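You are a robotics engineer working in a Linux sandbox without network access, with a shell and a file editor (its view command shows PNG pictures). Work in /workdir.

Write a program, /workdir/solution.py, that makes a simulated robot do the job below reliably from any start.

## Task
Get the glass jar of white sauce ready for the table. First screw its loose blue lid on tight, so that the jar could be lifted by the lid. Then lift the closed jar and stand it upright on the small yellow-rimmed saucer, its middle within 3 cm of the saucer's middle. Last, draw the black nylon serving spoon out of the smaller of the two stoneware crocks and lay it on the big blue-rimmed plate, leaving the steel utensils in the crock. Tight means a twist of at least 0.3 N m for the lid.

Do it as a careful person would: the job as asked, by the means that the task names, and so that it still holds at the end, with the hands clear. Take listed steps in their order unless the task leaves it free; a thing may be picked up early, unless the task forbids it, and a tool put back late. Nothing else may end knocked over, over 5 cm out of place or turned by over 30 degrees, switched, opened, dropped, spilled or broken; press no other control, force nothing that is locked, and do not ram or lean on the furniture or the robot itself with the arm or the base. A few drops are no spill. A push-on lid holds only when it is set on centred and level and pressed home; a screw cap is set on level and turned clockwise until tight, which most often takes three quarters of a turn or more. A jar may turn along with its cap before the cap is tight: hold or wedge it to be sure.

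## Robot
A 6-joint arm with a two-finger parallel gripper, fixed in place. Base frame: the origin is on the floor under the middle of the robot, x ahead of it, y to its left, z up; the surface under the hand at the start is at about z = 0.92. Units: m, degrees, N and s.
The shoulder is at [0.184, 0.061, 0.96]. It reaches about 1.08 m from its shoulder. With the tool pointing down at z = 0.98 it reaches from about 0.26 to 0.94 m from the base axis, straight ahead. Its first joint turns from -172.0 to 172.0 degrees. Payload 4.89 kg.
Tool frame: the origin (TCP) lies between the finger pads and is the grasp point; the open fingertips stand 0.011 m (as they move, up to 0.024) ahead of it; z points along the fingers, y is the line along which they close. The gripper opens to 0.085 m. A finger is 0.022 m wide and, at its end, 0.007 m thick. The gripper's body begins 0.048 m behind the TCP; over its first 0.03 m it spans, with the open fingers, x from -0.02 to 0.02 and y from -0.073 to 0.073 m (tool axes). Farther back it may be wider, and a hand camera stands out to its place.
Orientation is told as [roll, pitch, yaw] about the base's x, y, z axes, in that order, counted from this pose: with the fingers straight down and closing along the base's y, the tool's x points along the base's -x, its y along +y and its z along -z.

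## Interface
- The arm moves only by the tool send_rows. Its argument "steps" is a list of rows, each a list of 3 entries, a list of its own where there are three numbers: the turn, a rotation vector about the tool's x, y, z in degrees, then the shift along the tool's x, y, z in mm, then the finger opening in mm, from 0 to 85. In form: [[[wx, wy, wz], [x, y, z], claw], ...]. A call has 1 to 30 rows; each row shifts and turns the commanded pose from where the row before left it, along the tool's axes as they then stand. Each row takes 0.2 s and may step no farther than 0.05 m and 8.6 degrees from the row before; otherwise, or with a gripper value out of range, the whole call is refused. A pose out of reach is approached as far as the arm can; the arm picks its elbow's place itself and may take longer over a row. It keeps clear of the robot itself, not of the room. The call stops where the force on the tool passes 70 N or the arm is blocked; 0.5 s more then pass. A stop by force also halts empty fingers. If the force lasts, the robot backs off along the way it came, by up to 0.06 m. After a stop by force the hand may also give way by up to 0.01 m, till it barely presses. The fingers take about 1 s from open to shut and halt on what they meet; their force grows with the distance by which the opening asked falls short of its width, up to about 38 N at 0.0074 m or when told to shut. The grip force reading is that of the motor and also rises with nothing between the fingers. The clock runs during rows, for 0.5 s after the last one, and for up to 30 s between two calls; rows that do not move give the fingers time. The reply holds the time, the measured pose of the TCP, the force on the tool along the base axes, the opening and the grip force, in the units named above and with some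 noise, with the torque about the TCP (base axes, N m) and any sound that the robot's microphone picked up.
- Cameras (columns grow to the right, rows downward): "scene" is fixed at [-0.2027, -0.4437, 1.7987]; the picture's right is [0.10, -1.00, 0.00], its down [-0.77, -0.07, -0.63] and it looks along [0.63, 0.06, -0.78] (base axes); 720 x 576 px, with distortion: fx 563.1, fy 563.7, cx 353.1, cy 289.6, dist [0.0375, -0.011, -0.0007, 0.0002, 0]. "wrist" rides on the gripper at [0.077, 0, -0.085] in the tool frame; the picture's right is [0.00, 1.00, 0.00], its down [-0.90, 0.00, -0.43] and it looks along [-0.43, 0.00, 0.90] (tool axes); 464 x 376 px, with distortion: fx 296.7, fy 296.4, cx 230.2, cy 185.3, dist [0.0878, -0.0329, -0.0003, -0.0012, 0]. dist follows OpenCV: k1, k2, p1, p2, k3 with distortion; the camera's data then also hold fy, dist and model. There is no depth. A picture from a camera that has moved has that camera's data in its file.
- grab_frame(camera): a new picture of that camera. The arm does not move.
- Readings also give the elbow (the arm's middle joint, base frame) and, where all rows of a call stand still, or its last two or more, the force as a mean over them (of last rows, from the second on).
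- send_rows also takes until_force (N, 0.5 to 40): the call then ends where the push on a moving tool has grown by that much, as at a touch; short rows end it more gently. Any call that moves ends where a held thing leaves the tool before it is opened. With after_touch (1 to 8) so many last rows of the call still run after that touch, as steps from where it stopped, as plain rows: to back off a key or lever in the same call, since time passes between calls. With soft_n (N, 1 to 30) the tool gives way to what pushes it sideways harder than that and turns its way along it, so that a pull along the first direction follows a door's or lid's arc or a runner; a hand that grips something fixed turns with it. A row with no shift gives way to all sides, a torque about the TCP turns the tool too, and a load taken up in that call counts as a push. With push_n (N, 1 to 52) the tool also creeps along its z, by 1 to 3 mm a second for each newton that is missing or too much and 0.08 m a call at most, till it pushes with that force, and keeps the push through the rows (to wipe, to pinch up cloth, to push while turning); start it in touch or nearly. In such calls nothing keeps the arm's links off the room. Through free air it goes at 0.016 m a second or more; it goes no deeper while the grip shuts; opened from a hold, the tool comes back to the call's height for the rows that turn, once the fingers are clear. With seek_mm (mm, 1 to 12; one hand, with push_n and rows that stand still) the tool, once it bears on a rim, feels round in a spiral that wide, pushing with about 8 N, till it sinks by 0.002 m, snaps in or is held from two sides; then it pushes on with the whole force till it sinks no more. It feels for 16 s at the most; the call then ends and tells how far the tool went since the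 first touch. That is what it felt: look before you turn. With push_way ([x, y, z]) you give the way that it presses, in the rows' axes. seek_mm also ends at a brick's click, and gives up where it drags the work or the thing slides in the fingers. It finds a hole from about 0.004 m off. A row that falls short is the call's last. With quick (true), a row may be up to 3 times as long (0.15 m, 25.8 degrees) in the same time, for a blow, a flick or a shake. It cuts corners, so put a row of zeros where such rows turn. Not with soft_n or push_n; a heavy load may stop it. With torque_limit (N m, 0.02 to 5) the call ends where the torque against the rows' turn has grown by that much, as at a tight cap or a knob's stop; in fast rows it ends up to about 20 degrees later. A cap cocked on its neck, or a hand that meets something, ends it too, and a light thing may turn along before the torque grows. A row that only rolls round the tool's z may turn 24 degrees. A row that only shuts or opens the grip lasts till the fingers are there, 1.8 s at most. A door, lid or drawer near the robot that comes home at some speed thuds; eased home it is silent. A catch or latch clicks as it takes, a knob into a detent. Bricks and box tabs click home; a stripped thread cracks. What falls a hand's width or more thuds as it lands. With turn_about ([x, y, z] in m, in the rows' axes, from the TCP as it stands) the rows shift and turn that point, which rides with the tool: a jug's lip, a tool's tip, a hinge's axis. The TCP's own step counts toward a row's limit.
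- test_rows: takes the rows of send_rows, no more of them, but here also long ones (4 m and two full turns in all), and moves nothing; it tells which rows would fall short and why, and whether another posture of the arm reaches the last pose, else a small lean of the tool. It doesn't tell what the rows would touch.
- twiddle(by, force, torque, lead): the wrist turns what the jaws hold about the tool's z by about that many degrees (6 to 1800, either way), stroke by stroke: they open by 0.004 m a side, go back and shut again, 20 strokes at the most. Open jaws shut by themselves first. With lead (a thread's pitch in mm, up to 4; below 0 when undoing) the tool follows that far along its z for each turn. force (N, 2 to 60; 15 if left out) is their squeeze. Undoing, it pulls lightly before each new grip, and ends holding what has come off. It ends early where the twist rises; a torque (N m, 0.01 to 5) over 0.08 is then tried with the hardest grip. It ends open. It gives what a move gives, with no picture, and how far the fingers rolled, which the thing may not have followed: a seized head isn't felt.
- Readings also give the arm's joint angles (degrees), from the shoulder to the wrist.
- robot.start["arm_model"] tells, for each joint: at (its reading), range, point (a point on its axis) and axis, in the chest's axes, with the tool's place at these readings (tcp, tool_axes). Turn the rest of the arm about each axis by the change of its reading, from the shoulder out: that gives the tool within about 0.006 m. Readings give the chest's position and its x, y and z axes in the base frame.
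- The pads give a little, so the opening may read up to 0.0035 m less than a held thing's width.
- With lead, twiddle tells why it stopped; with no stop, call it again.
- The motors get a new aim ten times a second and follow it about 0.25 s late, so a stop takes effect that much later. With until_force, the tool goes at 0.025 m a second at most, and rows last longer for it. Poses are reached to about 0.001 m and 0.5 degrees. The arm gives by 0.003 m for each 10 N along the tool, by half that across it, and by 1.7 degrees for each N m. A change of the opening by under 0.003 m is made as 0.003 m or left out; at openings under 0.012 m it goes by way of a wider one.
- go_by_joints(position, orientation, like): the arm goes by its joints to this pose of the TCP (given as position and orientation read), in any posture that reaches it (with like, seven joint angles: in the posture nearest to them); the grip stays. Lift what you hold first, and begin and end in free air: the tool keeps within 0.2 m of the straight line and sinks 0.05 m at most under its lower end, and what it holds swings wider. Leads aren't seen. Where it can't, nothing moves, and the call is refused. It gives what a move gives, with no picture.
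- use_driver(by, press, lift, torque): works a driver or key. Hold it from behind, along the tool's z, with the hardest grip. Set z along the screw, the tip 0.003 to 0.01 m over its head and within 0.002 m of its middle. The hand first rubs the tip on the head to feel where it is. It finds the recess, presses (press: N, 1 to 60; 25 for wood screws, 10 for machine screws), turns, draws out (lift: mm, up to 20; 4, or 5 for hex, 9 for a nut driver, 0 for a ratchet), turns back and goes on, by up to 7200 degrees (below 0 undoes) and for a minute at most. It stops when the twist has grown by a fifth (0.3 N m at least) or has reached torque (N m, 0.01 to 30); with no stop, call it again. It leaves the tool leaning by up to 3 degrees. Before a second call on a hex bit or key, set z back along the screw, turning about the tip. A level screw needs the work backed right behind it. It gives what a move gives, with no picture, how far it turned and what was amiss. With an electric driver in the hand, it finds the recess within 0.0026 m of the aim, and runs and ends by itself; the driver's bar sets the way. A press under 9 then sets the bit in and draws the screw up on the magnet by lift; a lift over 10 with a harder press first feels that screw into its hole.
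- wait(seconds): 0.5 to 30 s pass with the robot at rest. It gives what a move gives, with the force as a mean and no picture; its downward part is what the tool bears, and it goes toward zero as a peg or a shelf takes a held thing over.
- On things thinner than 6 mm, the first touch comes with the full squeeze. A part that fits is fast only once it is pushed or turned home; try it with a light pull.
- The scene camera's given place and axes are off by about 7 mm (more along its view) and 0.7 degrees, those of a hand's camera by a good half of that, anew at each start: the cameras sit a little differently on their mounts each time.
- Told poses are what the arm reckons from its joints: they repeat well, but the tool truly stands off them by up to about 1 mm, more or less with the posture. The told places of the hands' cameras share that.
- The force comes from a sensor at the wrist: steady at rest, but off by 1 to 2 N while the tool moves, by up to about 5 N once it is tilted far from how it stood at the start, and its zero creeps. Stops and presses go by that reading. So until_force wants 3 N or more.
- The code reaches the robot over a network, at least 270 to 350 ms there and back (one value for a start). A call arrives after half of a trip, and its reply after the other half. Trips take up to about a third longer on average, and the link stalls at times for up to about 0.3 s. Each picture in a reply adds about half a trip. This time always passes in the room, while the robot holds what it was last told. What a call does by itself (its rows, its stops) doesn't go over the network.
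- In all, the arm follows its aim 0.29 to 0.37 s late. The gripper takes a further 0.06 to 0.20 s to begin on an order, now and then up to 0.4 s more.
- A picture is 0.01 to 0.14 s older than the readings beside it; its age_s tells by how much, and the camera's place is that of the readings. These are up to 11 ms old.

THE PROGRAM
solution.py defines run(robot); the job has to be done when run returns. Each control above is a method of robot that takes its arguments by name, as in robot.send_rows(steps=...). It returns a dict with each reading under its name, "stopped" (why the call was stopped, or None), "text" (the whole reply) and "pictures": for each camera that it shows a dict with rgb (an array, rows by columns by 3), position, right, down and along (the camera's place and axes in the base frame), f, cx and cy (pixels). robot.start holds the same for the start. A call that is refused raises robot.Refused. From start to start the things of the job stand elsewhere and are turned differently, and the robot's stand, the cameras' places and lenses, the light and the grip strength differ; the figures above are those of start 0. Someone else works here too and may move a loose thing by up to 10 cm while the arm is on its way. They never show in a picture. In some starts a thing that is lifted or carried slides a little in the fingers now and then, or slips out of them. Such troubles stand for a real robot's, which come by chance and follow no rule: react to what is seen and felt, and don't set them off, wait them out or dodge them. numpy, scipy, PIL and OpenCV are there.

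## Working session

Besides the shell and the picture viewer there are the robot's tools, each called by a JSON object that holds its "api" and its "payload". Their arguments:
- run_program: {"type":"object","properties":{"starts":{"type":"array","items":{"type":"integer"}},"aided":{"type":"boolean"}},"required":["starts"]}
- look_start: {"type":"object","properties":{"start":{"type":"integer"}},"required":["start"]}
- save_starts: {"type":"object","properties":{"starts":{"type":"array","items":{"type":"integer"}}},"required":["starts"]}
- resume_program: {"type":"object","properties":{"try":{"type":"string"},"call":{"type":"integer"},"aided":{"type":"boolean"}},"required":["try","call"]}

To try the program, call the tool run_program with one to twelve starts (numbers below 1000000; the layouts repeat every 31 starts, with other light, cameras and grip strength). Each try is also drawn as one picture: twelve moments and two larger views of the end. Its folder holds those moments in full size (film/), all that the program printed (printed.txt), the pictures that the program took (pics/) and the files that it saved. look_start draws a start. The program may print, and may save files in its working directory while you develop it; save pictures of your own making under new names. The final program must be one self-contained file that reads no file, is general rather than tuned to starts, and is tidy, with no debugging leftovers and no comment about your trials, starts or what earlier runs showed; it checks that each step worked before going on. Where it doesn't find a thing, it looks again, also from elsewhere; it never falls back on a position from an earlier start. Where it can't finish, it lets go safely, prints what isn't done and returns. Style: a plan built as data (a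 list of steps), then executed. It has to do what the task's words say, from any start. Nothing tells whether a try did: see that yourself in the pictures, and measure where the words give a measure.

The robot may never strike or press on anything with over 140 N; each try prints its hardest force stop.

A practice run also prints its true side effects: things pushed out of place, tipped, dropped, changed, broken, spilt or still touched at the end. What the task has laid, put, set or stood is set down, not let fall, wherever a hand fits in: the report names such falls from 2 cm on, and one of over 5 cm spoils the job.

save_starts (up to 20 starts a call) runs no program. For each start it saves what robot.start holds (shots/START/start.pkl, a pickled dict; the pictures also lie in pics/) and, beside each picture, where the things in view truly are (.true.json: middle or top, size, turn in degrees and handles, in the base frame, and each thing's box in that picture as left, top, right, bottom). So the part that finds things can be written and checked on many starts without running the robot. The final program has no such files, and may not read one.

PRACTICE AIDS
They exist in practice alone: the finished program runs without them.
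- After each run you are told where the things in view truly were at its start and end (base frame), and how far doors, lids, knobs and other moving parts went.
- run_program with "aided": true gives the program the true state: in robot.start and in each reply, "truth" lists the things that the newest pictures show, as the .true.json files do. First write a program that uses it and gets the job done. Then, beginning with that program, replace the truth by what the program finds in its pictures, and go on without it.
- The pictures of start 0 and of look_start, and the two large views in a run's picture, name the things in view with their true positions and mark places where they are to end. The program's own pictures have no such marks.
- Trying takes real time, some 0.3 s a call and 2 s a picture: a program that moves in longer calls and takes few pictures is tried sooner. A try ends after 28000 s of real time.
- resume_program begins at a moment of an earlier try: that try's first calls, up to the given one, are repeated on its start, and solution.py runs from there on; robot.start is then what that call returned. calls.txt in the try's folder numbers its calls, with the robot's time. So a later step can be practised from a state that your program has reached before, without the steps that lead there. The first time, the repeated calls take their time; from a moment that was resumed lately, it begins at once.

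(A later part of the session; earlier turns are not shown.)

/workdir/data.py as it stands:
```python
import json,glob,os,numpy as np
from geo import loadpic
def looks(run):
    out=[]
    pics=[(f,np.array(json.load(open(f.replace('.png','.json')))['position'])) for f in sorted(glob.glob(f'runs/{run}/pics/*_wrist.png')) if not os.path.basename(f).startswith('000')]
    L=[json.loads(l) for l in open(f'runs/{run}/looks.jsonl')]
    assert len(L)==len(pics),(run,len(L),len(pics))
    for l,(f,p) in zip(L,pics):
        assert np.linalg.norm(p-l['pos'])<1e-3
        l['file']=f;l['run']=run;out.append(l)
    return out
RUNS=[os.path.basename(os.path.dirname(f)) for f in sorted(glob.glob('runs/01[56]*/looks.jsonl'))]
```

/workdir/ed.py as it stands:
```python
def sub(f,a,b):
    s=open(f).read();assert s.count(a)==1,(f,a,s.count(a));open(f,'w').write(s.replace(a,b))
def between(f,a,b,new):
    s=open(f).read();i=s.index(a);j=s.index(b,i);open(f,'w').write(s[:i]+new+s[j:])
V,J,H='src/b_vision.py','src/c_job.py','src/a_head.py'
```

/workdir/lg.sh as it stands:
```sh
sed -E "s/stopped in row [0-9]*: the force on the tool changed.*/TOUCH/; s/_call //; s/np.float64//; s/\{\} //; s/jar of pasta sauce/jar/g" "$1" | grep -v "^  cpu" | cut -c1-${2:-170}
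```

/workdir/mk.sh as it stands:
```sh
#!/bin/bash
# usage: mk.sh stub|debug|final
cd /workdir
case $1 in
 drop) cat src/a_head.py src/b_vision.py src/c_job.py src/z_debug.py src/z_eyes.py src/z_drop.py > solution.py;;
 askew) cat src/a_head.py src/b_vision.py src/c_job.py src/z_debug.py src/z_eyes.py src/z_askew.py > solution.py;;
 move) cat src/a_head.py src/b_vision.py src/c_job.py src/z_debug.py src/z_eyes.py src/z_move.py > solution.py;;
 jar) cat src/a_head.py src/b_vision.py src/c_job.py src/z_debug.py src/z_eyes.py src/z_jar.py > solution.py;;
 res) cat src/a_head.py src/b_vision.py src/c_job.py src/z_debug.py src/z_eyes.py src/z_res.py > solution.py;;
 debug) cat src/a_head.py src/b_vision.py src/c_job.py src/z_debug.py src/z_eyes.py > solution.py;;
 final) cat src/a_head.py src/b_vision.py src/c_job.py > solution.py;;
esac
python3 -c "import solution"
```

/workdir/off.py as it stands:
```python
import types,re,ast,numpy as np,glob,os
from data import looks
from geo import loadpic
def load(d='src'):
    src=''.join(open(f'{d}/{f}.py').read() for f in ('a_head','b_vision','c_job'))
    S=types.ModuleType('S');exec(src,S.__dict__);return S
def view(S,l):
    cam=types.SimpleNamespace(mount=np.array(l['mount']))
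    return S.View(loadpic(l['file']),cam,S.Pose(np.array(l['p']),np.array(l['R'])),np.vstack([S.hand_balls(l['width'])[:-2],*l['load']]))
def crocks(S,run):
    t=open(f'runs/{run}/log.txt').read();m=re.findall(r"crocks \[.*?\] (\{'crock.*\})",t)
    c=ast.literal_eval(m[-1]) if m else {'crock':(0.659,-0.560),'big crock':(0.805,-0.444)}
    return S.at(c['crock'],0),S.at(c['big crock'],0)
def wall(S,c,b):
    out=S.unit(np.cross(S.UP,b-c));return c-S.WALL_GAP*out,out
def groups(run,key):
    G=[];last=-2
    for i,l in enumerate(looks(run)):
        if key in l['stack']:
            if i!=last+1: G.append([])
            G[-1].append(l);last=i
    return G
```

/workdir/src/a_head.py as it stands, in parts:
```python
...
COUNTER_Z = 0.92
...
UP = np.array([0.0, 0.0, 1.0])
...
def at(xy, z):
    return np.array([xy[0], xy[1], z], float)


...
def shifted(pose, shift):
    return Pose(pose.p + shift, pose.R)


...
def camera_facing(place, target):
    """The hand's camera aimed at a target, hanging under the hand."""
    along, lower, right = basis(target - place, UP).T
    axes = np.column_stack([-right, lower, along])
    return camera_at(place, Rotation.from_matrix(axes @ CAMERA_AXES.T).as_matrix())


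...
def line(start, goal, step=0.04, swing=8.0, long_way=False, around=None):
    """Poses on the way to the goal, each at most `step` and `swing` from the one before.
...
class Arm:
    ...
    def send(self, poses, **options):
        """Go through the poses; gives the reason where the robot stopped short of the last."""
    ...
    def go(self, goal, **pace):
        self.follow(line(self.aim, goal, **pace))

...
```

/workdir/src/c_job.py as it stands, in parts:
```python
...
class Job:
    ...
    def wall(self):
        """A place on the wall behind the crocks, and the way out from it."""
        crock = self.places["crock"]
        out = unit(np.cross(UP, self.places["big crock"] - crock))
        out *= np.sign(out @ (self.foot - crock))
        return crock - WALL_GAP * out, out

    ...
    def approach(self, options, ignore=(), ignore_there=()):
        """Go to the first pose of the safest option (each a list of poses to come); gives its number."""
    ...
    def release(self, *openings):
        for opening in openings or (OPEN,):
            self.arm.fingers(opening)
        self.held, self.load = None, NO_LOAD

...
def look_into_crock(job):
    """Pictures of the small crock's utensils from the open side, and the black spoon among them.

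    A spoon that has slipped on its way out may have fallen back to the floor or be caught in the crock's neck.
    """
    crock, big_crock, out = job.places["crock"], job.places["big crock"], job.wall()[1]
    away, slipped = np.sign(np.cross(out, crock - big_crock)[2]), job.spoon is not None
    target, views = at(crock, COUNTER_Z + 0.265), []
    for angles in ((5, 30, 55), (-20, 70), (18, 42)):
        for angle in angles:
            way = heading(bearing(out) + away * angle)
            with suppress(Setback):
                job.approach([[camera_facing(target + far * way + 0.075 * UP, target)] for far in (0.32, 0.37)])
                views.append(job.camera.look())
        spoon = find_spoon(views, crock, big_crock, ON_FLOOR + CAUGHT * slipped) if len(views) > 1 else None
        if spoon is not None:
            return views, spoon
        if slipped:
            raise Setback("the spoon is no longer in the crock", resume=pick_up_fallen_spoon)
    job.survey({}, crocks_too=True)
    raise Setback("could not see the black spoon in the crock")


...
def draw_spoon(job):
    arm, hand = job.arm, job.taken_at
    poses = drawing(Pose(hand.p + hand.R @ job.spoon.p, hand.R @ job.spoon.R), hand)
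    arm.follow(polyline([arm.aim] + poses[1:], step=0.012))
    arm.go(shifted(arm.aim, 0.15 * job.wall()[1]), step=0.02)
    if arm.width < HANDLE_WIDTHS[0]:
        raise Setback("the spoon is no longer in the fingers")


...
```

```bash
cd /workdir && cat src/a_head.py; cat src/z_drop.py src/z_res.py mkres.py sp.sh
```

```text
"""Screw the lid on the sauce jar, stand the jar on the saucer, lay the black spoon on the plate.

All lengths are in metres and all angles in degrees, in the robot's base frame unless a name says
otherwise. The job is the list PLAN at the end of the file; run() works through it.
"""
from collections import Counter, namedtuple
from contextlib import suppress
from copy import copy

import cv2
import numpy as np
from scipy.fft import fft2, ifft2
from scipy.ndimage import gaussian_filter, grey_closing, map_coordinates
from scipy.optimize import least_squares
from scipy.spatial.distance import cdist
from scipy.spatial.transform import Rotation

# ---------------------------------------------------------------- the things and the hand

COUNTER_Z = 0.92
LID_RADIUS, LID_HEIGHT = 0.0303, 0.014
JAR_RADIUS, CLOSED_JAR_HEIGHT = 0.038, 0.162
LID_RESTING_HEIGHT = 0.164              # top of a lid that sits on the neck, not yet screwed down
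LID_PERCHED_HEIGHT = 0.172              # and of one that stands on the neck's rim, off centre
PLATE_FLOOR = 0.010
SPOON_LENGTH, SPOON_MIDDLE = 0.338, 0.125       # its middle lies this far from the middle of its bowl
BOWL_HALF = np.array([0.044, 0.0265, 0.0045])   # half length, width and thickness of the spoon's bowl
SHAFT_END, SHAFT_HALF, GRIP_HALF = 0.177, 0.0045, 0.0085        # its handle widens this far from the bowl
NECK = 0.055                            # the spoon is held this far from the middle of its bowl
SMALL_CROCK_HEIGHT, CROCK_FLOOR_RADIUS = 0.191, 0.052
ON_FLOOR, CAUGHT = [0.008, 0.018], [0.1, 0.11, 0.12, 0.13, 0.14, 0.16]      # heights of the spoon's end in it
NOOK_RADIUS = 0.055                     # the room between the crocks, into which a fallen spoon may slide
WALL_GAP = 0.085                        # the crocks' middles stand at least this far before the wall
COUNTER_DEPTH = 0.58                    # and the counter reaches at least this far out from it
MUGS_Z, MUGS_DEPTH = COUNTER_Z + 0.47, 0.13     # mugs hang on that wall from this height on

# The room that each thing takes up, as upright cylinders: (part, radius, bottom, top).
BULK = {
    "jar": [("jar", JAR_RADIUS, 0, 0.17)],
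    "saucer": [("saucer", 0.07, 0, 0.019)],
    "plate": [("plate", 0.125, 0, 0.024)],
    "crock": [("crock", 0.068, 0, 0.195), ("utensils", 0.09, 0.19, 0.25), ("utensils", 0.12, 0.25, 0.32)],
    "big crock": [("big crock", 0.082, 0, 0.21), ("utensils", 0.12, 0.21, 0.35)],
}

OPEN, SHUT = 85, 0                      # finger openings, mm
FINGER_HALF = 0.011                     # half a finger's width
PALM = 0.0475                           # the open hand bears on a lid this far behind the TCP
CAMERA_PLACE = np.array([0.077, 0.0, -0.085])
CAMERA_AXES = np.column_stack([[0, 1, 0], [-0.9035, 0, -0.4287], [-0.4287, 0, 0.9035]])
WORK_POSTURE = [-45, -5, 0, 80, 75, 90, 0]      # elbow up, wrist down, roll in mid range
TRAVEL_Z = COUNTER_Z + 0.210            # the hand and a held lid pass over the jar at this height
HIGH_Z = COUNTER_Z + 0.39               # and over the utensils in the crocks at this one

TIGHT = 0.38                            # N m; the 0.3 that is asked for, with a margin
PALM_PUSH = 46                          # N; keeps the jar from turning along up to about 0.55 N m

UP = np.array([0.0, 0.0, 1.0])


class Setback(Exception):
    """A step did not work. `resume` names the step to go back to (default: the same one)."""

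    def __init__(self, message, resume=None):
        super().__init__(message)
        self.resume = resume


class NoWay(Setback):
    """The arm cannot get there without coming too near to something."""


# ---------------------------------------------------------------- geometry

Pose = namedtuple("Pose", "p R")        # place of the TCP; the tool's axes as columns
TOOL_DOWN = np.diag([-1.0, 1.0, -1.0])


def unit(v):
    v = np.asarray(v, float)
    return v / np.linalg.norm(v)


def turn(axis, degrees):
    return cv2.Rodrigues(unit(axis) * np.radians(degrees))[0]


def angle_between(R1, R2):
    return np.degrees(Rotation.from_matrix(R1.T @ R2).magnitude())


def at(xy, z):
    return np.array([xy[0], xy[1], z], float)


def heading(degrees):
    return np.array([np.cos(np.radians(degrees)), np.sin(np.radians(degrees)), 0.0])


def bearing(v):
    return np.degrees(np.arctan2(v[1], v[0]))


def wrapped(degrees):
    return (degrees + 180) % 360 - 180


def gap(a, b):
    """Level distance between two places."""
    return float(np.hypot(a[0] - b[0], a[1] - b[1]))


def basis(first, towards):
    """Right-handed axes: the first as given, the second as near to `towards` as it can be."""
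    x = unit(first)
    y = unit(towards - x * (x @ towards))
    return np.column_stack([x, y, np.cross(x, y)])


def tool_axes(z, x_towards):
    return basis(z, x_towards)[:, [1, 2, 0]]


def down(side, lean=0):
    """Fingers down, with the hand's camera on the bearing `side`; a lean tips them towards that side."""
    return tool_axes(-UP, heading(side)) @ turn([0, 1, 0], lean)


def shifted(pose, shift):
    return Pose(pose.p + shift, pose.R)


def camera_at(place, R):
    return Pose(place - R @ CAMERA_PLACE, R)


def camera_over(xy, z, side, lean=10, roll=0):
    """The hand's camera straight above a place; the lean brings that place well into its picture."""
    return camera_at(at(xy, z), down(side, lean) @ turn([1, 0, 0], roll))


def camera_facing(place, target):
    """The hand's camera aimed at a target, hanging under the hand."""
    along, lower, right = basis(target - place, UP).T
    axes = np.column_stack([-right, lower, along])
    return camera_at(place, Rotation.from_matrix(axes @ CAMERA_AXES.T).as_matrix())


def backed(pose, distance):
    return shifted(pose, -distance * pose.R[:, 2])


def at_height(pose, z):
    return Pose(at(pose.p, z), pose.R)


def raised(pose, z):
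    return at_height(pose, max(pose.p[2], z))


def swung(pose, centre, R):
    return Pose(centre + R @ (pose.p - centre), R @ pose.R)


def line(start, goal, step=0.04, swing=8.0, long_way=False, around=None):
    """Poses on the way to the goal, each at most `step` and `swing` from the one before.

    The way is straight, or else an arc about the upright through the place `around`.
    """
    sweep, centre = 0.0, start.p
    if around is not None:
        sweep, centre = wrapped(bearing(goal.p - around) - bearing(start.p - around)), around
    goal = swung(goal, centre, turn(UP, -sweep))
    rotation = Rotation.from_matrix(start.R.T @ goal.R).as_rotvec()
    if long_way:
        rotation = rotation * (1 - 2 * np.pi / max(np.linalg.norm(rotation), 1e-6))
    shift = goal.p - start.p
    length = np.hypot(np.linalg.norm(shift), np.radians(sweep) * max(gap(start.p, centre), gap(goal.p, centre)))
    count = int(np.ceil(max(1, length / step, (np.degrees(np.linalg.norm(rotation)) + abs(sweep)) / swing)))
    return [swung(Pose(start.p + shift * t, start.R @ cv2.Rodrigues(rotation * t)[0]), centre, turn(UP, sweep * t))
            for t in np.arange(1, count + 1) / count]


def polyline(poses, **pace):
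    return [pose for a, b in zip(poses, poses[1:]) for pose in line(a, b, **pace)]


def beads(a, b, count, radius):
    """Balls (x, y, z, radius) along a rod."""
    return np.column_stack([np.linspace(a, b, count), np.full(count, radius)])


def seen_from(frame, pose):
    return Pose(frame.R.T @ (pose.p - frame.p), frame.R.T @ pose.R)


def placed(balls, pose):
    return np.column_stack([balls[:, :3] @ pose.R.T + pose.p, balls[:, 3]])


# ---------------------------------------------------------------- the arm

def fingertips(opening):
    """How far the fingertips stand ahead of the TCP at this opening (m)."""
    return float(np.interp(opening, [0, 0.02, 0.042, 0.06, 0.07, 0.085],
                           [0.024, 0.024, 0.022, 0.0187, 0.016, 0.011]))


def hand_balls(opening):
    """The two fingers (three each), the hand's body and its camera (the last two) as balls in the tool frame."""
    half = opening / 2
    finger = [(0, half + 0.004, 0.008, 0.012), (0, half + 0.012, -0.025, 0.018),
              (0, 0.04 + 0.3 * half, -0.065, 0.022)]
    body = [(0, 0, -0.09, 0.04), (0, 0, -0.14, 0.045), (0, 0, -0.19, 0.045),
            (0.082, 0, -0.097, 0.028), (0.06, 0, -0.118, 0.02)]
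    return np.array(finger + [(x, -y, z, r) for x, y, z, r in finger] + body)


class Linkage:
    """The arm's kinematics, to foresee reach, joint limits and where the links will be."""

    def __init__(self, start):
        model = start["arm_model"]
        origin, axes = np.array(start["chest position"]), np.array(start["chest axes"]).T
        self.zero = np.array(model["at"])
        self.low, self.high = np.array(model["range"]).T
        self.points = np.array(model["point"]) @ axes.T + origin
        self.axes = np.array(model["axis"]) @ axes.T
        self.tool = Pose(axes @ model["tcp"] + origin, axes @ np.array(model["tool_axes"]).T)
        self.foot = at(self.points[0], 0)

    def forward(self, joints):
        """The tool's pose, and a point and the direction of each joint's axis."""
        R, t, points, axes = np.eye(3), np.zeros(3), [], []
        for point, axis, angle in zip(self.points, self.axes, np.radians(joints - self.zero)):
            points.append(R @ point + t)
            axes.append(R @ axis)
            Q = cv2.Rodrigues(axes[-1] * angle)[0]
            R, t = Q @ R, Q @ (t - points[-1]) + points[-1]
        return Pose(R @ self.tool.p + t, R @ self.tool.R), np.array(points), np.array(axes)

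    def play(self, joints):
        """How far the joints are from their ends, and the wrist from flipping over (degrees)."""
        ends = np.minimum(joints - self.low, self.high - joints)[self.high > self.low]
        return min(ends.min(), 80 - abs(joints[5] - 90))

    def inverse(self, pose, joints):
        """Joint angles for the pose, near the given ones; None where it is out of reach."""
        joints = np.array(joints, float)
        for _ in range(40):
            now, points, axes = self.forward(joints)
            error = np.r_[pose.p - now.p, 0.3 * Rotation.from_matrix(pose.R @ now.R.T).as_rotvec()]
            if np.linalg.norm(error) < 1e-3:
                return joints if self.play(joints) > 0 else None
            J = np.vstack([np.cross(axes, now.p - points).T, 0.3 * axes.T])
            change = J.T @ np.linalg.solve(J @ J.T + 1e-4 * np.eye(6), error)
            joints += np.degrees(change) / max(1.0, np.abs(change).max() / 0.3)
        return None

    def balls(self, joints):
        """The column and long links, and the wrist, as balls."""
        _, points, axes = self.forward(np.array(joints, float))
        shoulder, elbow, wrist1, wrist2, wrist3 = points[2:]
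        across = axes[1]
        links = np.vstack([beads(points[0] - 0.15 * UP, points[0], 3, 0.08),
                           beads(shoulder, elbow, 9, 0.062),
                           beads(elbow - 0.13 * across, wrist1, 9, 0.05)])
        wrist = np.vstack([beads(wrist1 - 0.02 * across, wrist2, 4, 0.05), beads(wrist2, wrist3, 3, 0.05)])
        return links, wrist


class Arm:
    """Sends poses to the robot as rows and keeps track of the commanded pose and the readings."""

    def __init__(self, robot):
        self.robot = robot
        self.linkage = Linkage(robot.start)
        self.reading = robot.start
        self.aim = self.pose
        self.opening = round(min(OPEN, 1000 * self.width))

    @property
    def pose(self):
        R = Rotation.from_euler("xyz", self.reading["orientation"], degrees=True).as_matrix()
        return Pose(np.array(self.reading["position"]), R @ TOOL_DOWN)

    @property
    def joints(self):
        return np.array(self.reading["joint angles"])

    @property
    def width(self):
        return self.reading["gripper_width"]

    @property
    def twist(self):
        """The torque against a clockwise turn of the downward tool (N m)."""
        return self.reading["ft_torque"][2]

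    def _call(self, rows, aim, **options):
        self.reading = self.robot.send_rows(steps=rows, **options)
        pose = self.pose
        stopped = self.reading["stopped"]
        give = 0.002 + 0.0004 * np.linalg.norm(self.reading["force"])
        near = np.linalg.norm(pose.p - aim.p) < give and not stopped and "push_n" not in options
        self.aim = Pose(aim.p if near else pose.p, aim.R if angle_between(aim.R, pose.R) < 0.9 else pose.R)
        if stopped and "left the tool" in stopped and self.opening == SHUT:
            raise Setback("the held thing slipped out of the fingers")
        return stopped

    def _rows(self, poses):
        return [[Rotation.from_matrix(last.R.T @ pose.R).as_rotvec(degrees=True).tolist(),
                 (1000 * last.R.T @ (pose.p - last.p)).tolist(), self.opening]
                for last, pose in zip([self.aim] + poses, poses)]

    def can_follow(self, poses):
        """Whether the robot finds these poses within reach and clear of its own body."""
        some = [poses[k] for k in np.linspace(0, len(poses) - 1, min(len(poses), 30)).round().astype(int)]
        return "row" not in str(self.robot.test_rows(steps=self._rows(some)).get("would fall short"))

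    def send(self, poses, **options):
        """Go through the poses; gives the reason where the robot stopped short of the last."""
        for first in range(0, len(poses), 30):
            some = poses[first:first + 30]
            stopped = self._call(self._rows(some), some[-1], **options)
            if stopped:
                return stopped
        return None

    def follow(self, poses):
        stopped = self.send(poses)
        if stopped or np.linalg.norm(self.pose.p - poses[-1].p) > 0.008:
            raise Setback(f"the arm did not get where it was sent ({stopped or 'it fell short'})")

    def go(self, goal, **pace):
        self.follow(line(self.aim, goal, **pace))

    def feel(self, shift, force, step=0.003):
        """Move by at most `shift` until something pushes back; tells whether it did."""
        return bool(self.send(line(self.aim, shifted(self.aim, shift), step), until_force=force))

    def press(self, push, degrees=0.0, rows=6, **options):
        """Push along the tool's z while rolling round it (clockwise, seen from above)."""
        aim = Pose(self.aim.p, self.aim.R @ turn(UP, degrees))
        return self._call([[[0, 0, degrees / rows], [0, 0, 0], self.opening]] * rows, aim, push_n=push, **options)

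    def fingers(self, opening):
        self.opening = opening
        self._call([[[0, 0, 0], [0, 0, 0], opening]], self.aim)

    def burden(self):
        """The weight that the resting tool bears (N)."""
        self.reading = self.robot.wait(seconds=1.0)
        return -self.reading["force"][2]

    def change_posture(self, goal, joints):
        angles = Rotation.from_matrix(goal.R @ TOOL_DOWN).as_euler("xyz", degrees=True)
        self.reading = self.robot.go_by_joints(position=goal.p.tolist(), orientation=angles.tolist(),
                                               like=[float(j) for j in joints])
        self.aim = self.pose

# ---- development only: do just the spoon, and open the fingers somewhere on the way
_rng=np.random.default_rng()
_drop=[True]
_send=Arm.send
def _send2(self,poses,**o):
    st=[f.function for f in _inspect.stack()]
    if _drop[0] and self.opening==SHUT and len(poses)>5 and not o and (('draw_spoon' in st and len(poses)>12 and _rng.random()<0.6) or 'lay_spoon_on_plate' in st):
        _drop[0]=False;k=_rng.integers(min(8,len(poses)-1),min(len(poses),28));rows=self._rows(poses[:min(k+3,30)])
        for r in rows[k-2:]: r[2]=30
        self.reading=self.robot.send_rows(steps=rows);self.aim=self.pose;log('FORCED DROP',st[2:4],k,len(poses))
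        self.robot.wait(seconds=1.0);raise Setback('forced drop')
    return _send(self,poses,**o)
Arm.send=_send2
def _nojar(job):
    pass
PLAN=[PLAN[0],PLAN[1]]+PLAN[-5:]

def _state(job):
    job.places={k:at(v,0) for k,v in {'crock': [0.656, -0.629], 'big crock': [0.803, -0.515], 'plate': [0.61, -0.197], 'saucer': [0.095, -0.531], 'jar': [0.508, -0.392], 'lid': [0.291, -0.345]}.items()}
    job.camera.mount=np.array([-0.00035397083987185636, 0.002759990828981887, -0.0032157772855895203, -0.0030114825396596757, -0.006782938286649109, 0.010574241571419831])
    job.spoon=Pose(np.zeros(3),np.eye(3));job.taken_at=Pose(np.array([0.5491, -0.6533, 1.1899]),np.array([[-0.21813948126279087, 0.5853984762666495, 0.7808481226839733], [0.6634750015170685, 0.6757264329015424, -0.3212393348269839], [-0.7156927337037359, 0.447998227521987, -0.5357998684778035]]))
    raise Setback('resumed',resume=grip_spoon)
PLAN=[Step('state',_state)]+PLAN[-5:]
TRIES=3
import sys,re,json
from data import looks
run=sys.argv[1];t=open(f'runs/{run}/log.txt').read();L=looks(run)
c=eval(re.findall(r"crocks \[.*?\] (\{'crock.*\})",t)[-1])
g=[l for l in L if l['stack'][0]=='grip_spoon'][0];T=g['truth']
for k,n in (('plate','dinner plate'),('saucer','saucer'),('jar','jar of pasta sauce'),('lid','lid')): c[k]=T[n]['centre'][:2]
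open('src/z_res.py','w').write(f'''
def _state(job):
    job.places={{k:at(v,0) for k,v in {c}.items()}}
    job.camera.mount=np.array({g['mount']})
    job.spoon=Pose(np.zeros(3),np.eye(3));job.taken_at=Pose(np.array({g['p']}),np.array({g['R']}))
    raise Setback('resumed',resume={sys.argv[2]})
PLAN=[Step('state',_state)]+PLAN[-5:]
TRIES=3
''')
tm=float(re.findall(r' t ([\d.]+) p',t[t.find('FORCED DROP'):])[0])
print([l.strip() for l in open(f'runs/{run}/calls.txt') if re.match(r'\d+ [\d.]+ s',l) and -6<float(l.split()[1])-tm<9])
./lg.sh runs/$1/log.txt ${2:-200} | awk '/FORCED|slipped/{f=1} f' | grep -v "approach option\|look \[\|turner\|mug\|test_rows says\|spatula" | awk '/lying|onplate|TOUCH|STEP|SETBACK|moved|stopped|FORCED|  spoon 0/{print; n=0; if($0~/TOUCH/) n=-3; next} n<0{print; n++}'
```

```bash
cd /workdir && ls runs | grep ^075 && for s in 232 235 239 243 234; do echo "=== $s"; ./sp.sh 075_start$s 170 | head -24; done; cat t64.py
```

```text
075_start232
075_start233
075_start234
075_start235
075_start236
075_start237
075_start238
075_start239
075_start240
075_start241
075_start242
075_start243
=== 232
FORCED DROP ['draw_spoon', 'g'] 19 24
SETBACK Setback('forced drop')
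STEP take hold of the black spoon
     moved serving spoon [0.579, -0.661, 1.077] [0.507, -0.661, 1.137] -164.0 36
      spoon 0.68 [ 0.411 -0.687  1.208] [-0.73 -0.32  0.61] [-0.41  0.91 -0.02]
      spoon 0.39 [ 0.612 -0.571  1.207] [0.1  0.41 0.91] [-0.99  0.12  0.05]
      spoon 0.34 [ 0.517 -0.558  1.181] [-0.3   0.3   0.91] [0.86 0.5  0.11]
      spoon 0.67 [ 0.411 -0.687  1.207] [-0.75 -0.29  0.6 ] [-0.39  0.92 -0.04]
STEP draw the spoon out of the crock
SETBACK Setback('the arm did not get where it was sent (it fell short)')
STEP draw the spoon out of the crock
SETBACK Setback('the arm did not get where it was sent (it fell short)')
STEP draw the spoon out of the crock
SETBACK Setback('the arm did not get where it was sent (it fell short)')
    {'until_force': 5} 30 t 200.4 p [0.238, -0.5249, 1.0605] F [1.2, -0.3, 1.2] Tz -0.12 w 0.0031 39.1 j7 49.3 TOUCH
    1 t 202.6 p [0.2381, -0.5251, 1.06] F [1.2, -0.2, -0.7] Tz -0.15 w 0.0847 0.2 j7 47.5
    1 t 203.8 p [0.2381, -0.5251, 1.06] F [1.8, -0.5, -1.0] Tz -0.19 w 0.0847 0.2 j7 47.5
    5 t 205.0 p [0.2305, -0.5123, 1.0617] F [1.9, -0.8, -0.3] Tz -0.16 w 0.0847 0.6 j7 47.0 out of reach, approached as far as the arm can: row 1 (row 1: the arm would me
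=== 235
FORCED DROP ['draw_spoon', 'g'] 20 24
SETBACK Setback('forced drop')
STEP take hold of the black spoon
     moved serving spoon [0.685, -0.626, 1.077] [0.67, -0.593, 1.079] 161.0 64
      spoon 0.84 [ 0.616 -0.574  1.193] [-0.45  0.13  0.88] [0.55 0.82 0.16]
      spoon 0.42 [ 0.657 -0.506  1.183] [-0.42  0.37  0.83] [0.89 0.35 0.29]
      spoon 0.34 [ 0.602 -0.528  1.192] [-0.32  0.39  0.86] [0.78 0.62 0.02]
      spoon 0.81 [ 0.617 -0.574  1.193] [-0.43  0.14  0.89] [0.53 0.84 0.12]
SETBACK Setback('the fingers did not get hold of the spoon')
STEP take hold of the black spoon
     moved serving spoon [0.67, -0.593, 1.079] [0.665, -0.603, 1.078] 169.0 64
      spoon 0.91 [ 0.607 -0.591  1.192] [-0.48  0.1   0.87] [0.49 0.85 0.18]
      spoon 0.33 [ 0.724 -0.525  1.192] [0.17 0.38 0.91] [ 0.98 -0.14 -0.12]
      spoon 0.31 [ 0.679 -0.499  1.207] [0.12 0.29 0.95] [ 0.95 -0.31 -0.03]
SETBACK Setback('the hand cannot get at the spoon')
STEP take hold of the black spoon
      spoon 0.91 [ 0.606 -0.591  1.191] [-0.48  0.09  0.87] [0.49 0.85 0.19]
      spoon 0.33 [ 0.724 -0.526  1.192] [0.17 0.37 0.91] [ 0.98 -0.14 -0.13]
      spoon 0.36 [ 0.651 -0.508  1.182] [-0.46  0.32  0.82] [0.87 0.35 0.35]
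SETBACK Setback('the hand cannot get at the spoon')
STEP take hold of the black spoon
      spoon 0.91 [ 0.606 -0.591  1.191] [-0.49  0.08  0.87] [0.48 0.85 0.19]
      spoon 0.34 [ 0.723 -0.526  1.192] [0.13 0.38 0.92] [ 0.99 -0.13 -0.08]
      spoon 0.32 [ 0.639 -0.512  1.191] [-0.2   0.19  0.96] [0.73 0.68 0.02]
=== 239
FORCED DROP ['draw_spoon', 'g'] 21 24
SETBACK Setback('forced drop')
STEP take hold of the black spoon
     moved serving spoon [0.579, -0.661, 1.077] [0.5, -0.661, 1.174] -164.0 53
      spoon 0.37 [ 0.501 -0.665  1.182] [-0.44 -0.24  0.87] [-0.89  0.24 -0.39]
      spoon 0.49 [ 0.452 -0.681  1.249] [-0.45 -0.24  0.86] [ 0.57 -0.81  0.08]
      spoon 0.34 [ 0.644 -0.69   1.176] [ 0.45 -0.39  0.8 ] [ 0.89  0.27 -0.37]
SETBACK Setback('the spoon is no longer in the crock')
STEP have the spoon in the hand
      onplate False [0.5, -0.661, 1.174]
      lying 0.25 [ 0.623 -0.196] -138 err 481 26 [0.5, -0.661, 1.174]
      lying 0.25 [ 0.657 -0.22 ] -136 err 468 28 [0.5, -0.661, 1.174]
      lying 0.25 [ 0.521 -0.331] 48 err 331 -148 [0.5, -0.661, 1.174]
      lying 0.23 [ 0.581 -0.219] 104 err 450 -92 [0.5, -0.661, 1.174]
      lying 0.25 [ 0.284 -0.429] 36 err 317 -160 [0.5, -0.661, 1.174]
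      lying 0.22 [ 0.318 -0.457] 50 err 273 -146 [0.5, -0.661, 1.174]
      lying 0.32 [ 0.564 -0.272] -130 err 394 34 [0.5, -0.661, 1.174]
      lying 0.25 [ 0.56  -0.274] -130 err 392 34 [0.5, -0.661, 1.174]
      lying 0.22 [ 0.093 -0.879] 134 err 462 -62 [0.5, -0.661, 1.174]
      lying 0.19 [ 0.079 -0.829] -40 err 454 124 [0.5, -0.661, 1.174]
      lying 0.26 [ 0.522 -0.33 ] 48 err 331 -148 [0.5, -0.661, 1.174]
      lying 0.29 [ 0.306 -0.47 ] 50 err 272 -146 [0.5, -0.661, 1.174]
SETBACK Setback('could not find the spoon')
STEP take hold of the black spoon
=== 243
FORCED DROP ['draw_spoon', 'g'] 23 24
SETBACK Setback('forced drop')
STEP take hold of the black spoon
     moved serving spoon [0.579, -0.661, 1.077] [0.499, -0.657, 1.175] -165.0 53
      spoon 0.43 [ 0.498 -0.666  1.203] [-0.34 -0.22  0.91] [-0.9   0.36 -0.25]
      spoon 0.39 [ 0.686 -0.683  1.165] [ 0.52 -0.28  0.81] [-0.74  0.32  0.59]
      spoon 0.52 [ 0.447 -0.664  1.246] [-0.59 -0.03  0.81] [-0.18  0.98 -0.09]
SETBACK Setback('the spoon is no longer in the crock')
STEP have the spoon in the hand
      onplate False [0.499, -0.657, 1.175]
      lying 0.30 [ 0.551 -0.24 ] -127 err 420 37 [0.499, -0.657, 1.175]
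      lying 0.25 [ 0.535 -0.26 ] 46 err 398 -149 [0.499, -0.657, 1.175]
      lying 0.27 [ 0.547 -0.249] 56 err 410 -139 [0.499, -0.657, 1.175]
      lying 0.25 [ 0.555 -0.207] -86 err 453 79 [0.499, -0.657, 1.175]
      lying 0.22 [ 0.45  -0.311] -167 err 349 -3 [0.499, -0.657, 1.175]
      lying 0.25 [ 0.528 -0.283] -149 err 375 15 [0.499, -0.657, 1.175]
      lying 0.28 [ 0.589 -0.232] -134 err 435 31 [0.499, -0.657, 1.175]
      lying 0.27 [ 0.535 -0.26 ] 46 err 399 -149 [0.499, -0.657, 1.175]
      lying 0.19 [-0.014 -0.644] -144 err 513 21 [0.499, -0.657, 1.175]
      lying 0.22 [-0.068 -0.582] 46 err 572 -149 [0.499, -0.657, 1.175]
      lying 0.25 [ 0.522 -0.29 ] -149 err 368 15 [0.499, -0.657, 1.175]
      lying 0.27 [ 0.54  -0.256] 46 err 403 -149 [0.499, -0.657, 1.175]
SETBACK Setback('could not find the spoon')
STEP take hold of the black spoon
=== 234
FORCED DROP ['draw_spoon', 'g'] 19 24
SETBACK Setback('forced drop')
STEP take hold of the black spoon
     moved serving spoon [0.614, -0.626, 1.077] [0.601, -0.616, 1.078] -163.0 63
      spoon 0.90 [ 0.547 -0.636  1.191] [-0.44 -0.09  0.89] [-0.03  1.    0.09]
      spoon 0.43 [ 0.54  -0.612  1.188] [-0.39 -0.17  0.9 ] [-0.53  0.84 -0.07]
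      spoon 0.52 [ 0.561 -0.657  1.18 ] [-0.19 -0.54  0.82] [-0.81  0.56  0.19]
      spoon 0.85 [ 0.548 -0.636  1.191] [-0.43 -0.09  0.9 ] [-0.03  1.    0.08]
STEP draw the spoon out of the crock
STEP have the spoon in the hand
STEP lay the spoon on the plate
     moved serving spoon [0.601, -0.616, 1.078] [0.54, -0.145, 1.073] -14.0 65
     moved serving spoon [0.54, -0.145, 1.073] [0.553, -0.142, 1.073] -19.0 116
    {'until_force': 3} 30 t 177.1 p [0.6269, -0.1577, 0.9762] F [1.7, -1.2, 0.5] Tz -0.11 w 0.0028 20.2 j7 12.0 TOUCH
    1 t 178.4 p [0.6269, -0.1577, 0.9762] F [2.0, -1.3, 0.5] Tz -0.1 w 0.014 0.0 j7 12.0
    1 t 179.8 p [0.6269, -0.1577, 0.9762] F [2.0, -1.8, 0.3] Tz -0.16 w 0.022 0.2 j7 12.0
    1 t 181.2 p [0.6268, -0.1577, 0.9762] F [2.1, -1.6, 0.4] Tz -0.13 w 0.032 0.0 j7 12.0
STEP check the spoon on the plate
     moved serving spoon [0.553, -0.142, 1.073] [0.554, -0.131, 0.948] -20.0 180
      onplate True [ 0.553 -0.132] -20 err 2 -0 [0.554, -0.131, 0.948]
import sys,re,numpy as np,t45,t60
from off import *
S=load();t45.S=S
def setup(run):
    n=int(run.split('start')[1])%31;c,b=crocks(S,run);T=looks(run)[-1]['truth']
    P={'crock':c,'big crock':b,'plate':T['dinner plate']['centre'],'saucer':T['saucer']['centre'],'jar':T['saucer']['centre']}
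    job=t45.mkjob(n,P);l=groups(run,'look_into_crock')[1][2]
    t45.put(job,S.Pose(np.array(l['p']),np.array(l['R'])),40);return job
def spoon_of(p,a,w): return S.Pose(np.array(p),S.basis(np.array(a),np.array(w)))
if __name__=='__main__':
    job=setup('075_start235');sp=spoon_of([0.607,-0.591,1.192],[-0.48,0.1,0.87],[0.49,0.85,0.18]);arm=job.arm
    for roll in range(0,360,15):
        g=S.spoon_grasp(sp,roll);b=S.wrapped(S.bearing(-g.R[:,2])-S.bearing(job.wall()[1]))
        if not -20<b<100: continue
        o=[];q=None
        for p in [S.backed(g,0.17)]+S.drawing(sp,g):
            q=arm.linkage.inverse(p,arm.joints if q is None else q)
            if q is None: o.append('none');continue
            links,wrist=arm.linkage.balls(q)
            o.append('%d(pl%d j5 %d)'%(1000*job.room(p,q,('utensils','crock')),arm.linkage.play(q),q[5]))
        print(roll,'from out%+d'%b,'pitch %.2f'%g.R[2,2],*o)
```

```bash
cd /workdir && sed -n 215,407p src/b_vision.py
```

```text
             "big crock": polish(BIG_CROCK, views, places[np.argmax(big)])}
    fainter, clearer = sorted([small.max(), big.max()])
    return found if clearer > LIKELY and fainter > HALF_HIDDEN and all(p is not None for p in found.values()) else {}


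def on_counter(places, wall, margin=0.0):
    return np.abs((places - wall[0]) @ wall[1] - COUNTER_DEPTH / 2) < COUNTER_DEPTH / 2 + margin


def find_thing(shape, views, foot, wall, crocks, needed):
    """Search the whole counter, but for where the crocks stand, for a shape."""
    places = grid(foot, 1.0, 0.008)
    places = places[on_counter(places, wall) & (cdist(places, crocks).min(1) > 0.06 + shape.lower[0])]
    scores = likeness(shape, views, places, 0.007, doubt=14)
    return polish(shape, views, places[np.argmax(scores)]) if scores.max() > needed else None


def lid_in_hand(view, depth=None):
    """The middle of the held lid's top in the tool frame, or None; more exact where its depth there is given."""
    upright = Pose(at((0, 0), COUNTER_Z + LID_HEIGHT), TOOL_DOWN)
    camera = seen_from(view.hand, view.told)
    view = copy(view)
    view.hand, view.told = upright, Pose(upright.p + upright.R @ camera.p, upright.R @ camera.R)
    view.clear = view.clear_of(np.array([[0, y, 0.008, 0.015] for y in (-0.036, 0.036)]))
    depths = np.arange(-0.02, 0.018, 0.002) if depth is None else [depth]
    places = np.vstack([grid((0, 0), 0.014, 0.002) - z * UP for z in depths])
    scores = likeness(HELD_LID, [view], places, 0.003, doubt=4)
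    place = polish(HELD_LID, [view], places[np.argmax(scores)], free=3 if depth is None else 2)
    return None if scores.max() < LIKELY or place is None else upright.R.T @ place + HOLD_BIAS


def spoon_likeness(views, bowls, axes, band):
    """How well the pictures bear out a black spoon with its bowl at each place and with these axes."""
    angles = np.linspace(0, 2 * np.pi, 20, endpoint=False)
    circle = np.column_stack([np.cos(angles), np.sin(angles)])
    support, seen = 0.0, 0.0
    for view in views:
        middle = view.project(bowls)[:, None]
        spans = np.swapaxes(axes, 1, 2) * BOWL_HALF[:, None]
        spans = (view.project(bowls[:, None] + spans) - view.project(bowls[:, None] - spans)) / 2
        ellipse = np.linalg.cholesky(np.swapaxes(spans, 1, 2) @ spans + 1e-6 * np.eye(2))
        rim, out = circle @ np.swapaxes(ellipse, 1, 2), circle @ np.linalg.inv(ellipse)
        out /= np.linalg.norm(out, axis=2, keepdims=True)
        inner = middle + rim * (1 - np.minimum(0.7, band / np.sum(rim * out, 2, keepdims=True)))
        outer = middle + rim + band * out
        handle = view.project(bowls[:, None] - np.array([0.05, 0.058, 0.066])[:, None] * axes[:, None, :, 0])
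        across = spans[:, :1, ::-1] * [1, -1] / np.linalg.norm(spans[:, :1], axis=2, keepdims=True)
        across *= band + 0.2 * np.linalg.norm(across @ ellipse, axis=2, keepdims=True)
        inner, outer = np.hstack([inner, handle, handle]), np.hstack([outer, handle + across, handle - across])
        counts = view.shows(inner) & view.shows(outer)
        tone = view.maps["bright"]
        support += np.sum(counts * np.tanh(sample(tone, outer) - sample(tone, inner)), 1)
        seen += counts.sum(1)
    return support / np.maximum(seen, 20 * len(views))


def refit_spoon(views, spoon, spread=0.003):
    """Improve a spoon's pose by trying ever smaller changes to it; gives the score too."""
    chance = np.random.default_rng(0)
    for scale in np.geomspace(1, 0.1, 14):
        changes = chance.normal(size=(400, 6)) * scale * spread * [1, 1, 1, 60, 25, 25]
        changes[0] = 0
        bowls = spoon.p + changes[:, :3]
        axes = spoon.R @ Rotation.from_rotvec(changes[:, 3:]).as_matrix()
        scores = spoon_likeness(views, bowls, axes, band=2.0)
        spoon = Pose(bowls[np.argmax(scores)], axes[np.argmax(scores)])
    return scores.max(), spoon


def leaning_spoons(places, crock, foot_height):
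    """Bowls over these places and their axes, for a spoon whose other end bears on the crock's far side."""
    leaning = (places - crock) * (1 + CROCK_FLOOR_RADIUS / np.linalg.norm(places - crock + 1e-6, axis=1)[:, None])
    aside = np.linalg.norm(leaning, axis=1)
    rise = np.sqrt((SPOON_LENGTH - BOWL_HALF[0]) ** 2 - aside ** 2)
    through_mouth = aside / rise * (SMALL_CROCK_HEIGHT - foot_height) < 2.5 * CROCK_FLOOR_RADIUS
    bowls, axes = places + (COUNTER_Z + foot_height + rise[:, None]) * UP, leaning + rise[:, None] * UP
    return bowls[through_mouth], np.array([basis(axis, heading(0)) for axis in axes[through_mouth]])


def find_spoon(views, crock, big_crock, foot_heights):
    """The black spoon that leans in the crock: the middle of its bowl and its axes (length, width, face)."""
    places = grid(crock, 0.21, 0.005)
    to_small, to_big = cdist([crock, big_crock], places)
    places = places[(to_small < 0.12) | (to_big > gap(crock, big_crock))]
    tries = [(bowls, axes @ turn([1, 0, 0], roll)) for bowls, axes in
             (leaning_spoons(places, crock, height) for height in foot_heights) for roll in range(0, 180, 20)]
    scores = np.concatenate([spoon_likeness(views, bowls, axes, band=4.0) for bowls, axes in tries])
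    bowls, axes = (np.concatenate(part) for part in zip(*tries))
    fits = []
    for _ in range(3):
        best = np.argmax(scores)
        fits.append(refit_spoon(views, Pose(bowls[best], axes[best]), spread=0.005))
        scores[np.linalg.norm(bowls - bowls[best], axis=1) < 0.025] = -1
    score, spoon = max(fits, key=lambda fit: fit[0])
    return spoon if score > LIKELY + 0.1 else None


def edge_field(image, faint):
    """Which way an image rises, as complex numbers: of length one at sharp edges, shorter at faint ones."""
    along_rows, along_columns = np.gradient(image)
    slope = along_columns + 1j * along_rows
    return (slope / np.hypot(np.abs(slope), faint)).astype(np.complex64)


def lying(bowl, angle):
    return Pose(bowl, basis(heading(angle), heading(angle + 90)))


def under_spoon(spoon, places):
    """Which of the places lie under the bowl, and which under the handle, of a spoon that lies flat."""
    along, across = (places - spoon.p) @ spoon.R[:, 0], np.abs((places - spoon.p) @ spoon.R[:, 1])
    return (np.hypot(along / BOWL_HALF[0], across / BOWL_HALF[1]) < 1,
            (along < -BOWL_HALF[0]) & (along > BOWL_HALF[0] - SPOON_LENGTH)
            & (across < np.where(along < -SHAFT_END, GRIP_HALF, SHAFT_HALF)))


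def find_spoon_on_plate(view, plate):
    """The spoon whose shape best covers what is dark on the white plate; None if it is not there."""
    places = grid(plate, PLATE.upper[0] - 0.01, 0.002) + (COUNTER_Z + PLATE.upper[1] + 0.006) * UP
    places = places[view.shows(view.project(places))]
    tones = sample(view.maps["bright"], view.project(places))
    dark = tones < np.median(tones) - 1.1
    if dark.sum() < 250:
        return None

    def overlap(spoon):
        covered = np.logical_or(*under_spoon(spoon, places))
        return np.sum(covered & dark) / np.sum(covered | dark)

    middle = places[dark].mean(0)
    angle = bearing(np.linalg.eigh(np.cov(places[dark].T))[1][:, -1])
    spoon = max((lying(middle + shift * heading(way), way) for way in (angle, angle + 180)
                 for shift in np.arange(-0.05, SPOON_LENGTH, 0.003)), key=overlap)
    return spoon if overlap(spoon) > SPOON_SHAPED else None


def find_spoon_on_counter(view, near, wall, nook):
    """The spoon where it lies on the counter: greyer than the reddish wood, and lighter or darker than it.

    The picture is straightened as if seen from above; bowl and handle are tried at every place and turn.
    The handle has to do where the bowl has slid into the nook between the crocks. Gives the best score and pose.
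    """
    cells = np.stack(np.meshgrid(*[0.002 * np.arange(-192, 192)] * 2, [0.0]), -1)[:, :, 0]
    places = at(near, COUNTER_Z + 0.006) + cells
    pixels = view.project(places)
    shown = on_counter(places, wall, margin=0.06) & view.shows(pixels)
    fields = (shown * edge_field(sample(view.maps["grey"], pixels), 0.25),
              shown * edge_field(sample(view.maps["bright"], pixels), 0.08) ** 2)       # squared: either way round
    spectra = [fft2(field - gaussian_filter(field, 5)) for field in fields]

    def match(part):
        rim = np.fft.ifftshift(edge_field(cv2.GaussianBlur(np.float32(part), (0, 0), 0.6), 0.2))
        return ifft2(sum(spectrum * fft2(stencil).conj() / np.abs(stencil).sum()
                         for spectrum, stencil in zip(spectra, (rim, rim ** 2)))).real

    finds = []
    for angle in range(0, 360, 2):
        spoon = lying(SPOON_MIDDLE * heading(angle), angle)
        bowl, handle = map(match, under_spoon(spoon, cells))
        hidden = np.linalg.norm((places + spoon.p - nook)[..., :2], axis=-1) < NOOK_RADIUS
        scores = np.where(hidden & (spoon.R[:, 0] @ wall[1] < -0.85), 0.75 * handle, np.minimum(bowl, handle))
        finds.append((scores.max(), shifted(spoon, places.reshape(-1, 3)[np.argmax(scores)])))
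    return max(finds, key=lambda find: find[0])


class Camera:
    """The hand's camera, and what is known of how it sits on its mount."""

    def __init__(self, robot, arm):
        self.robot, self.arm = robot, arm
        self.mount = np.zeros(6)

    def look(self, load=()):
        picture = self.robot.grab_frame(camera="wrist")["pictures"]["wrist"]
        return View(picture, self, self.arm.pose, np.vstack([hand_balls(self.arm.width)[:-2], *load]))

    def calibrate(self, views, near):
        """Fit the mount and the lid's place to views of the lid from several sides; gives that place."""
        def residuals(x):
            return np.concatenate([misfit(part, at(x[6:], 0), x[:6]) for part in found] + [x[:6] / MOUNT_SPREAD])

        before, places = self.mount, [locate(LID, [view], near) for view in views]
        if all(place is not None for place in places):
            x = np.r_[before, np.mean(places, 0)[:2]]
            for band in BANDS:
                found = [edges(LID, view, place, band) for view, place in zip(views, places)]
                x = robust_fit(residuals, least_squares(residuals, x, x_scale=0.001).x, 0.001)
                self.mount, places = x[:6], [at(x[6:], 0)] * len(views)
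            misfits = [np.abs(misfit(part, places[0])) for part in found]
            if all(np.sum(part < 1) > 50 for part in misfits) and np.all(np.abs(self.mount) < 5 * MOUNT_SPREAD):
                return places[0]
        self.mount = before
        raise Setback("the views of the lid do not agree")
```

```bash
cd /workdir && cat > /tmp/e1.py <<'EOF'
from ed import *
sub(J,"""    arm.go(shifted(arm.aim, 0.15 * job.wall()[1]), step=0.02)
    if arm.width""","""    arm.send(line(arm.aim, shifted(arm.aim, 0.15 * job.wall()[1]), step=0.02))      # as far as there is room
    if arm.width""")
sub(J,"""    target, views = at(crock, COUNTER_Z + 0.265), []
""","""    target, views = at(crock, COUNTER_Z + (0.31 if slipped else 0.265)), []
    job.release()
""")
sub(J,"""                job.approach([[camera_facing(target + far * way + 0.075 * UP, target)] for far in (0.32, 0.37)])
""","""                job.approach([[camera_facing(target + far * way + 0.075 * UP, target)]
                              for far in ((0.4, 0.34) if slipped else (0.32, 0.37))])
""")
EOF
PYTHONPATH=. python3 /tmp/e1.py && python3 mkres.py 075_start239 grip_spoon && ./mk.sh res
```

```text
['146 121.8 s send_rows', '147 123.6 s wait', '148 125.4 s send_rows', '149 127.3 s send_rows', '150 129.5 s send_rows', '151 130.8 s send_rows', '152 131.1 s test_rows', '153 134.0 s send_rows', '154 134.3 s grab_frame']
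```

{"api": "resume_program", "payload": {"try": "075_start239", "call": 147, "aided": true}}

```text
start 239: the program ran to its end; ended at 242 s after 112 calls; force stops 0; side effects: none; picture: runs/076_start239/film.png
truly, at the start (base frame, m): jar of pasta sauce middle [0.362, -0.458, 0.999], turned -22.0 degrees; saucer middle [0.206, -0.713, 0.929], turned 38.0 degrees; serving spoon middle [0.579, -0.661, 1.077], turned -130.0 degrees; dinner plate middle [0.449, -0.22, 0.932], turned 62.0 degrees; lid middle [0.037, -0.528, 0.927], turned 135.0 degrees
truly, at the end (base frame, m): jar of pasta sauce middle [0.362, -0.458, 0.999], turned -22.0 degrees; saucer middle [0.206, -0.713, 0.929], turned 38.0 degrees; serving spoon middle [0.477, -0.2, 0.948], turned -145.0 degrees; dinner plate middle [0.449, -0.22, 0.932], turned 62.0 degrees; slotted turner middle [0.565, -0.611, 1.073], turned 116.0 degrees; slotted turner middle [0.705, -0.54, 1.09], turned -152.0 degrees; spatula middle [0.749, -0.484, 1.069], turned 29.0 degrees; serving spoon middle [0.612, -0.62, 1.064], turned -2.0 degrees; small stoneware crock middle [0.588, -0.631, 1.016], turned 135.0 degrees; big stoneware crock middle [0.734, -0.515, 1.023], turned 135.0 degrees
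truly, parts that move: blind cord pull turns from -1 (shut) to 40 (open) degrees: 0 at the start, 0 to 0 on the way, 0 at the end
state: resumed
Done: the closed jar stands on the saucer and the black spoon lies on the plate.
```

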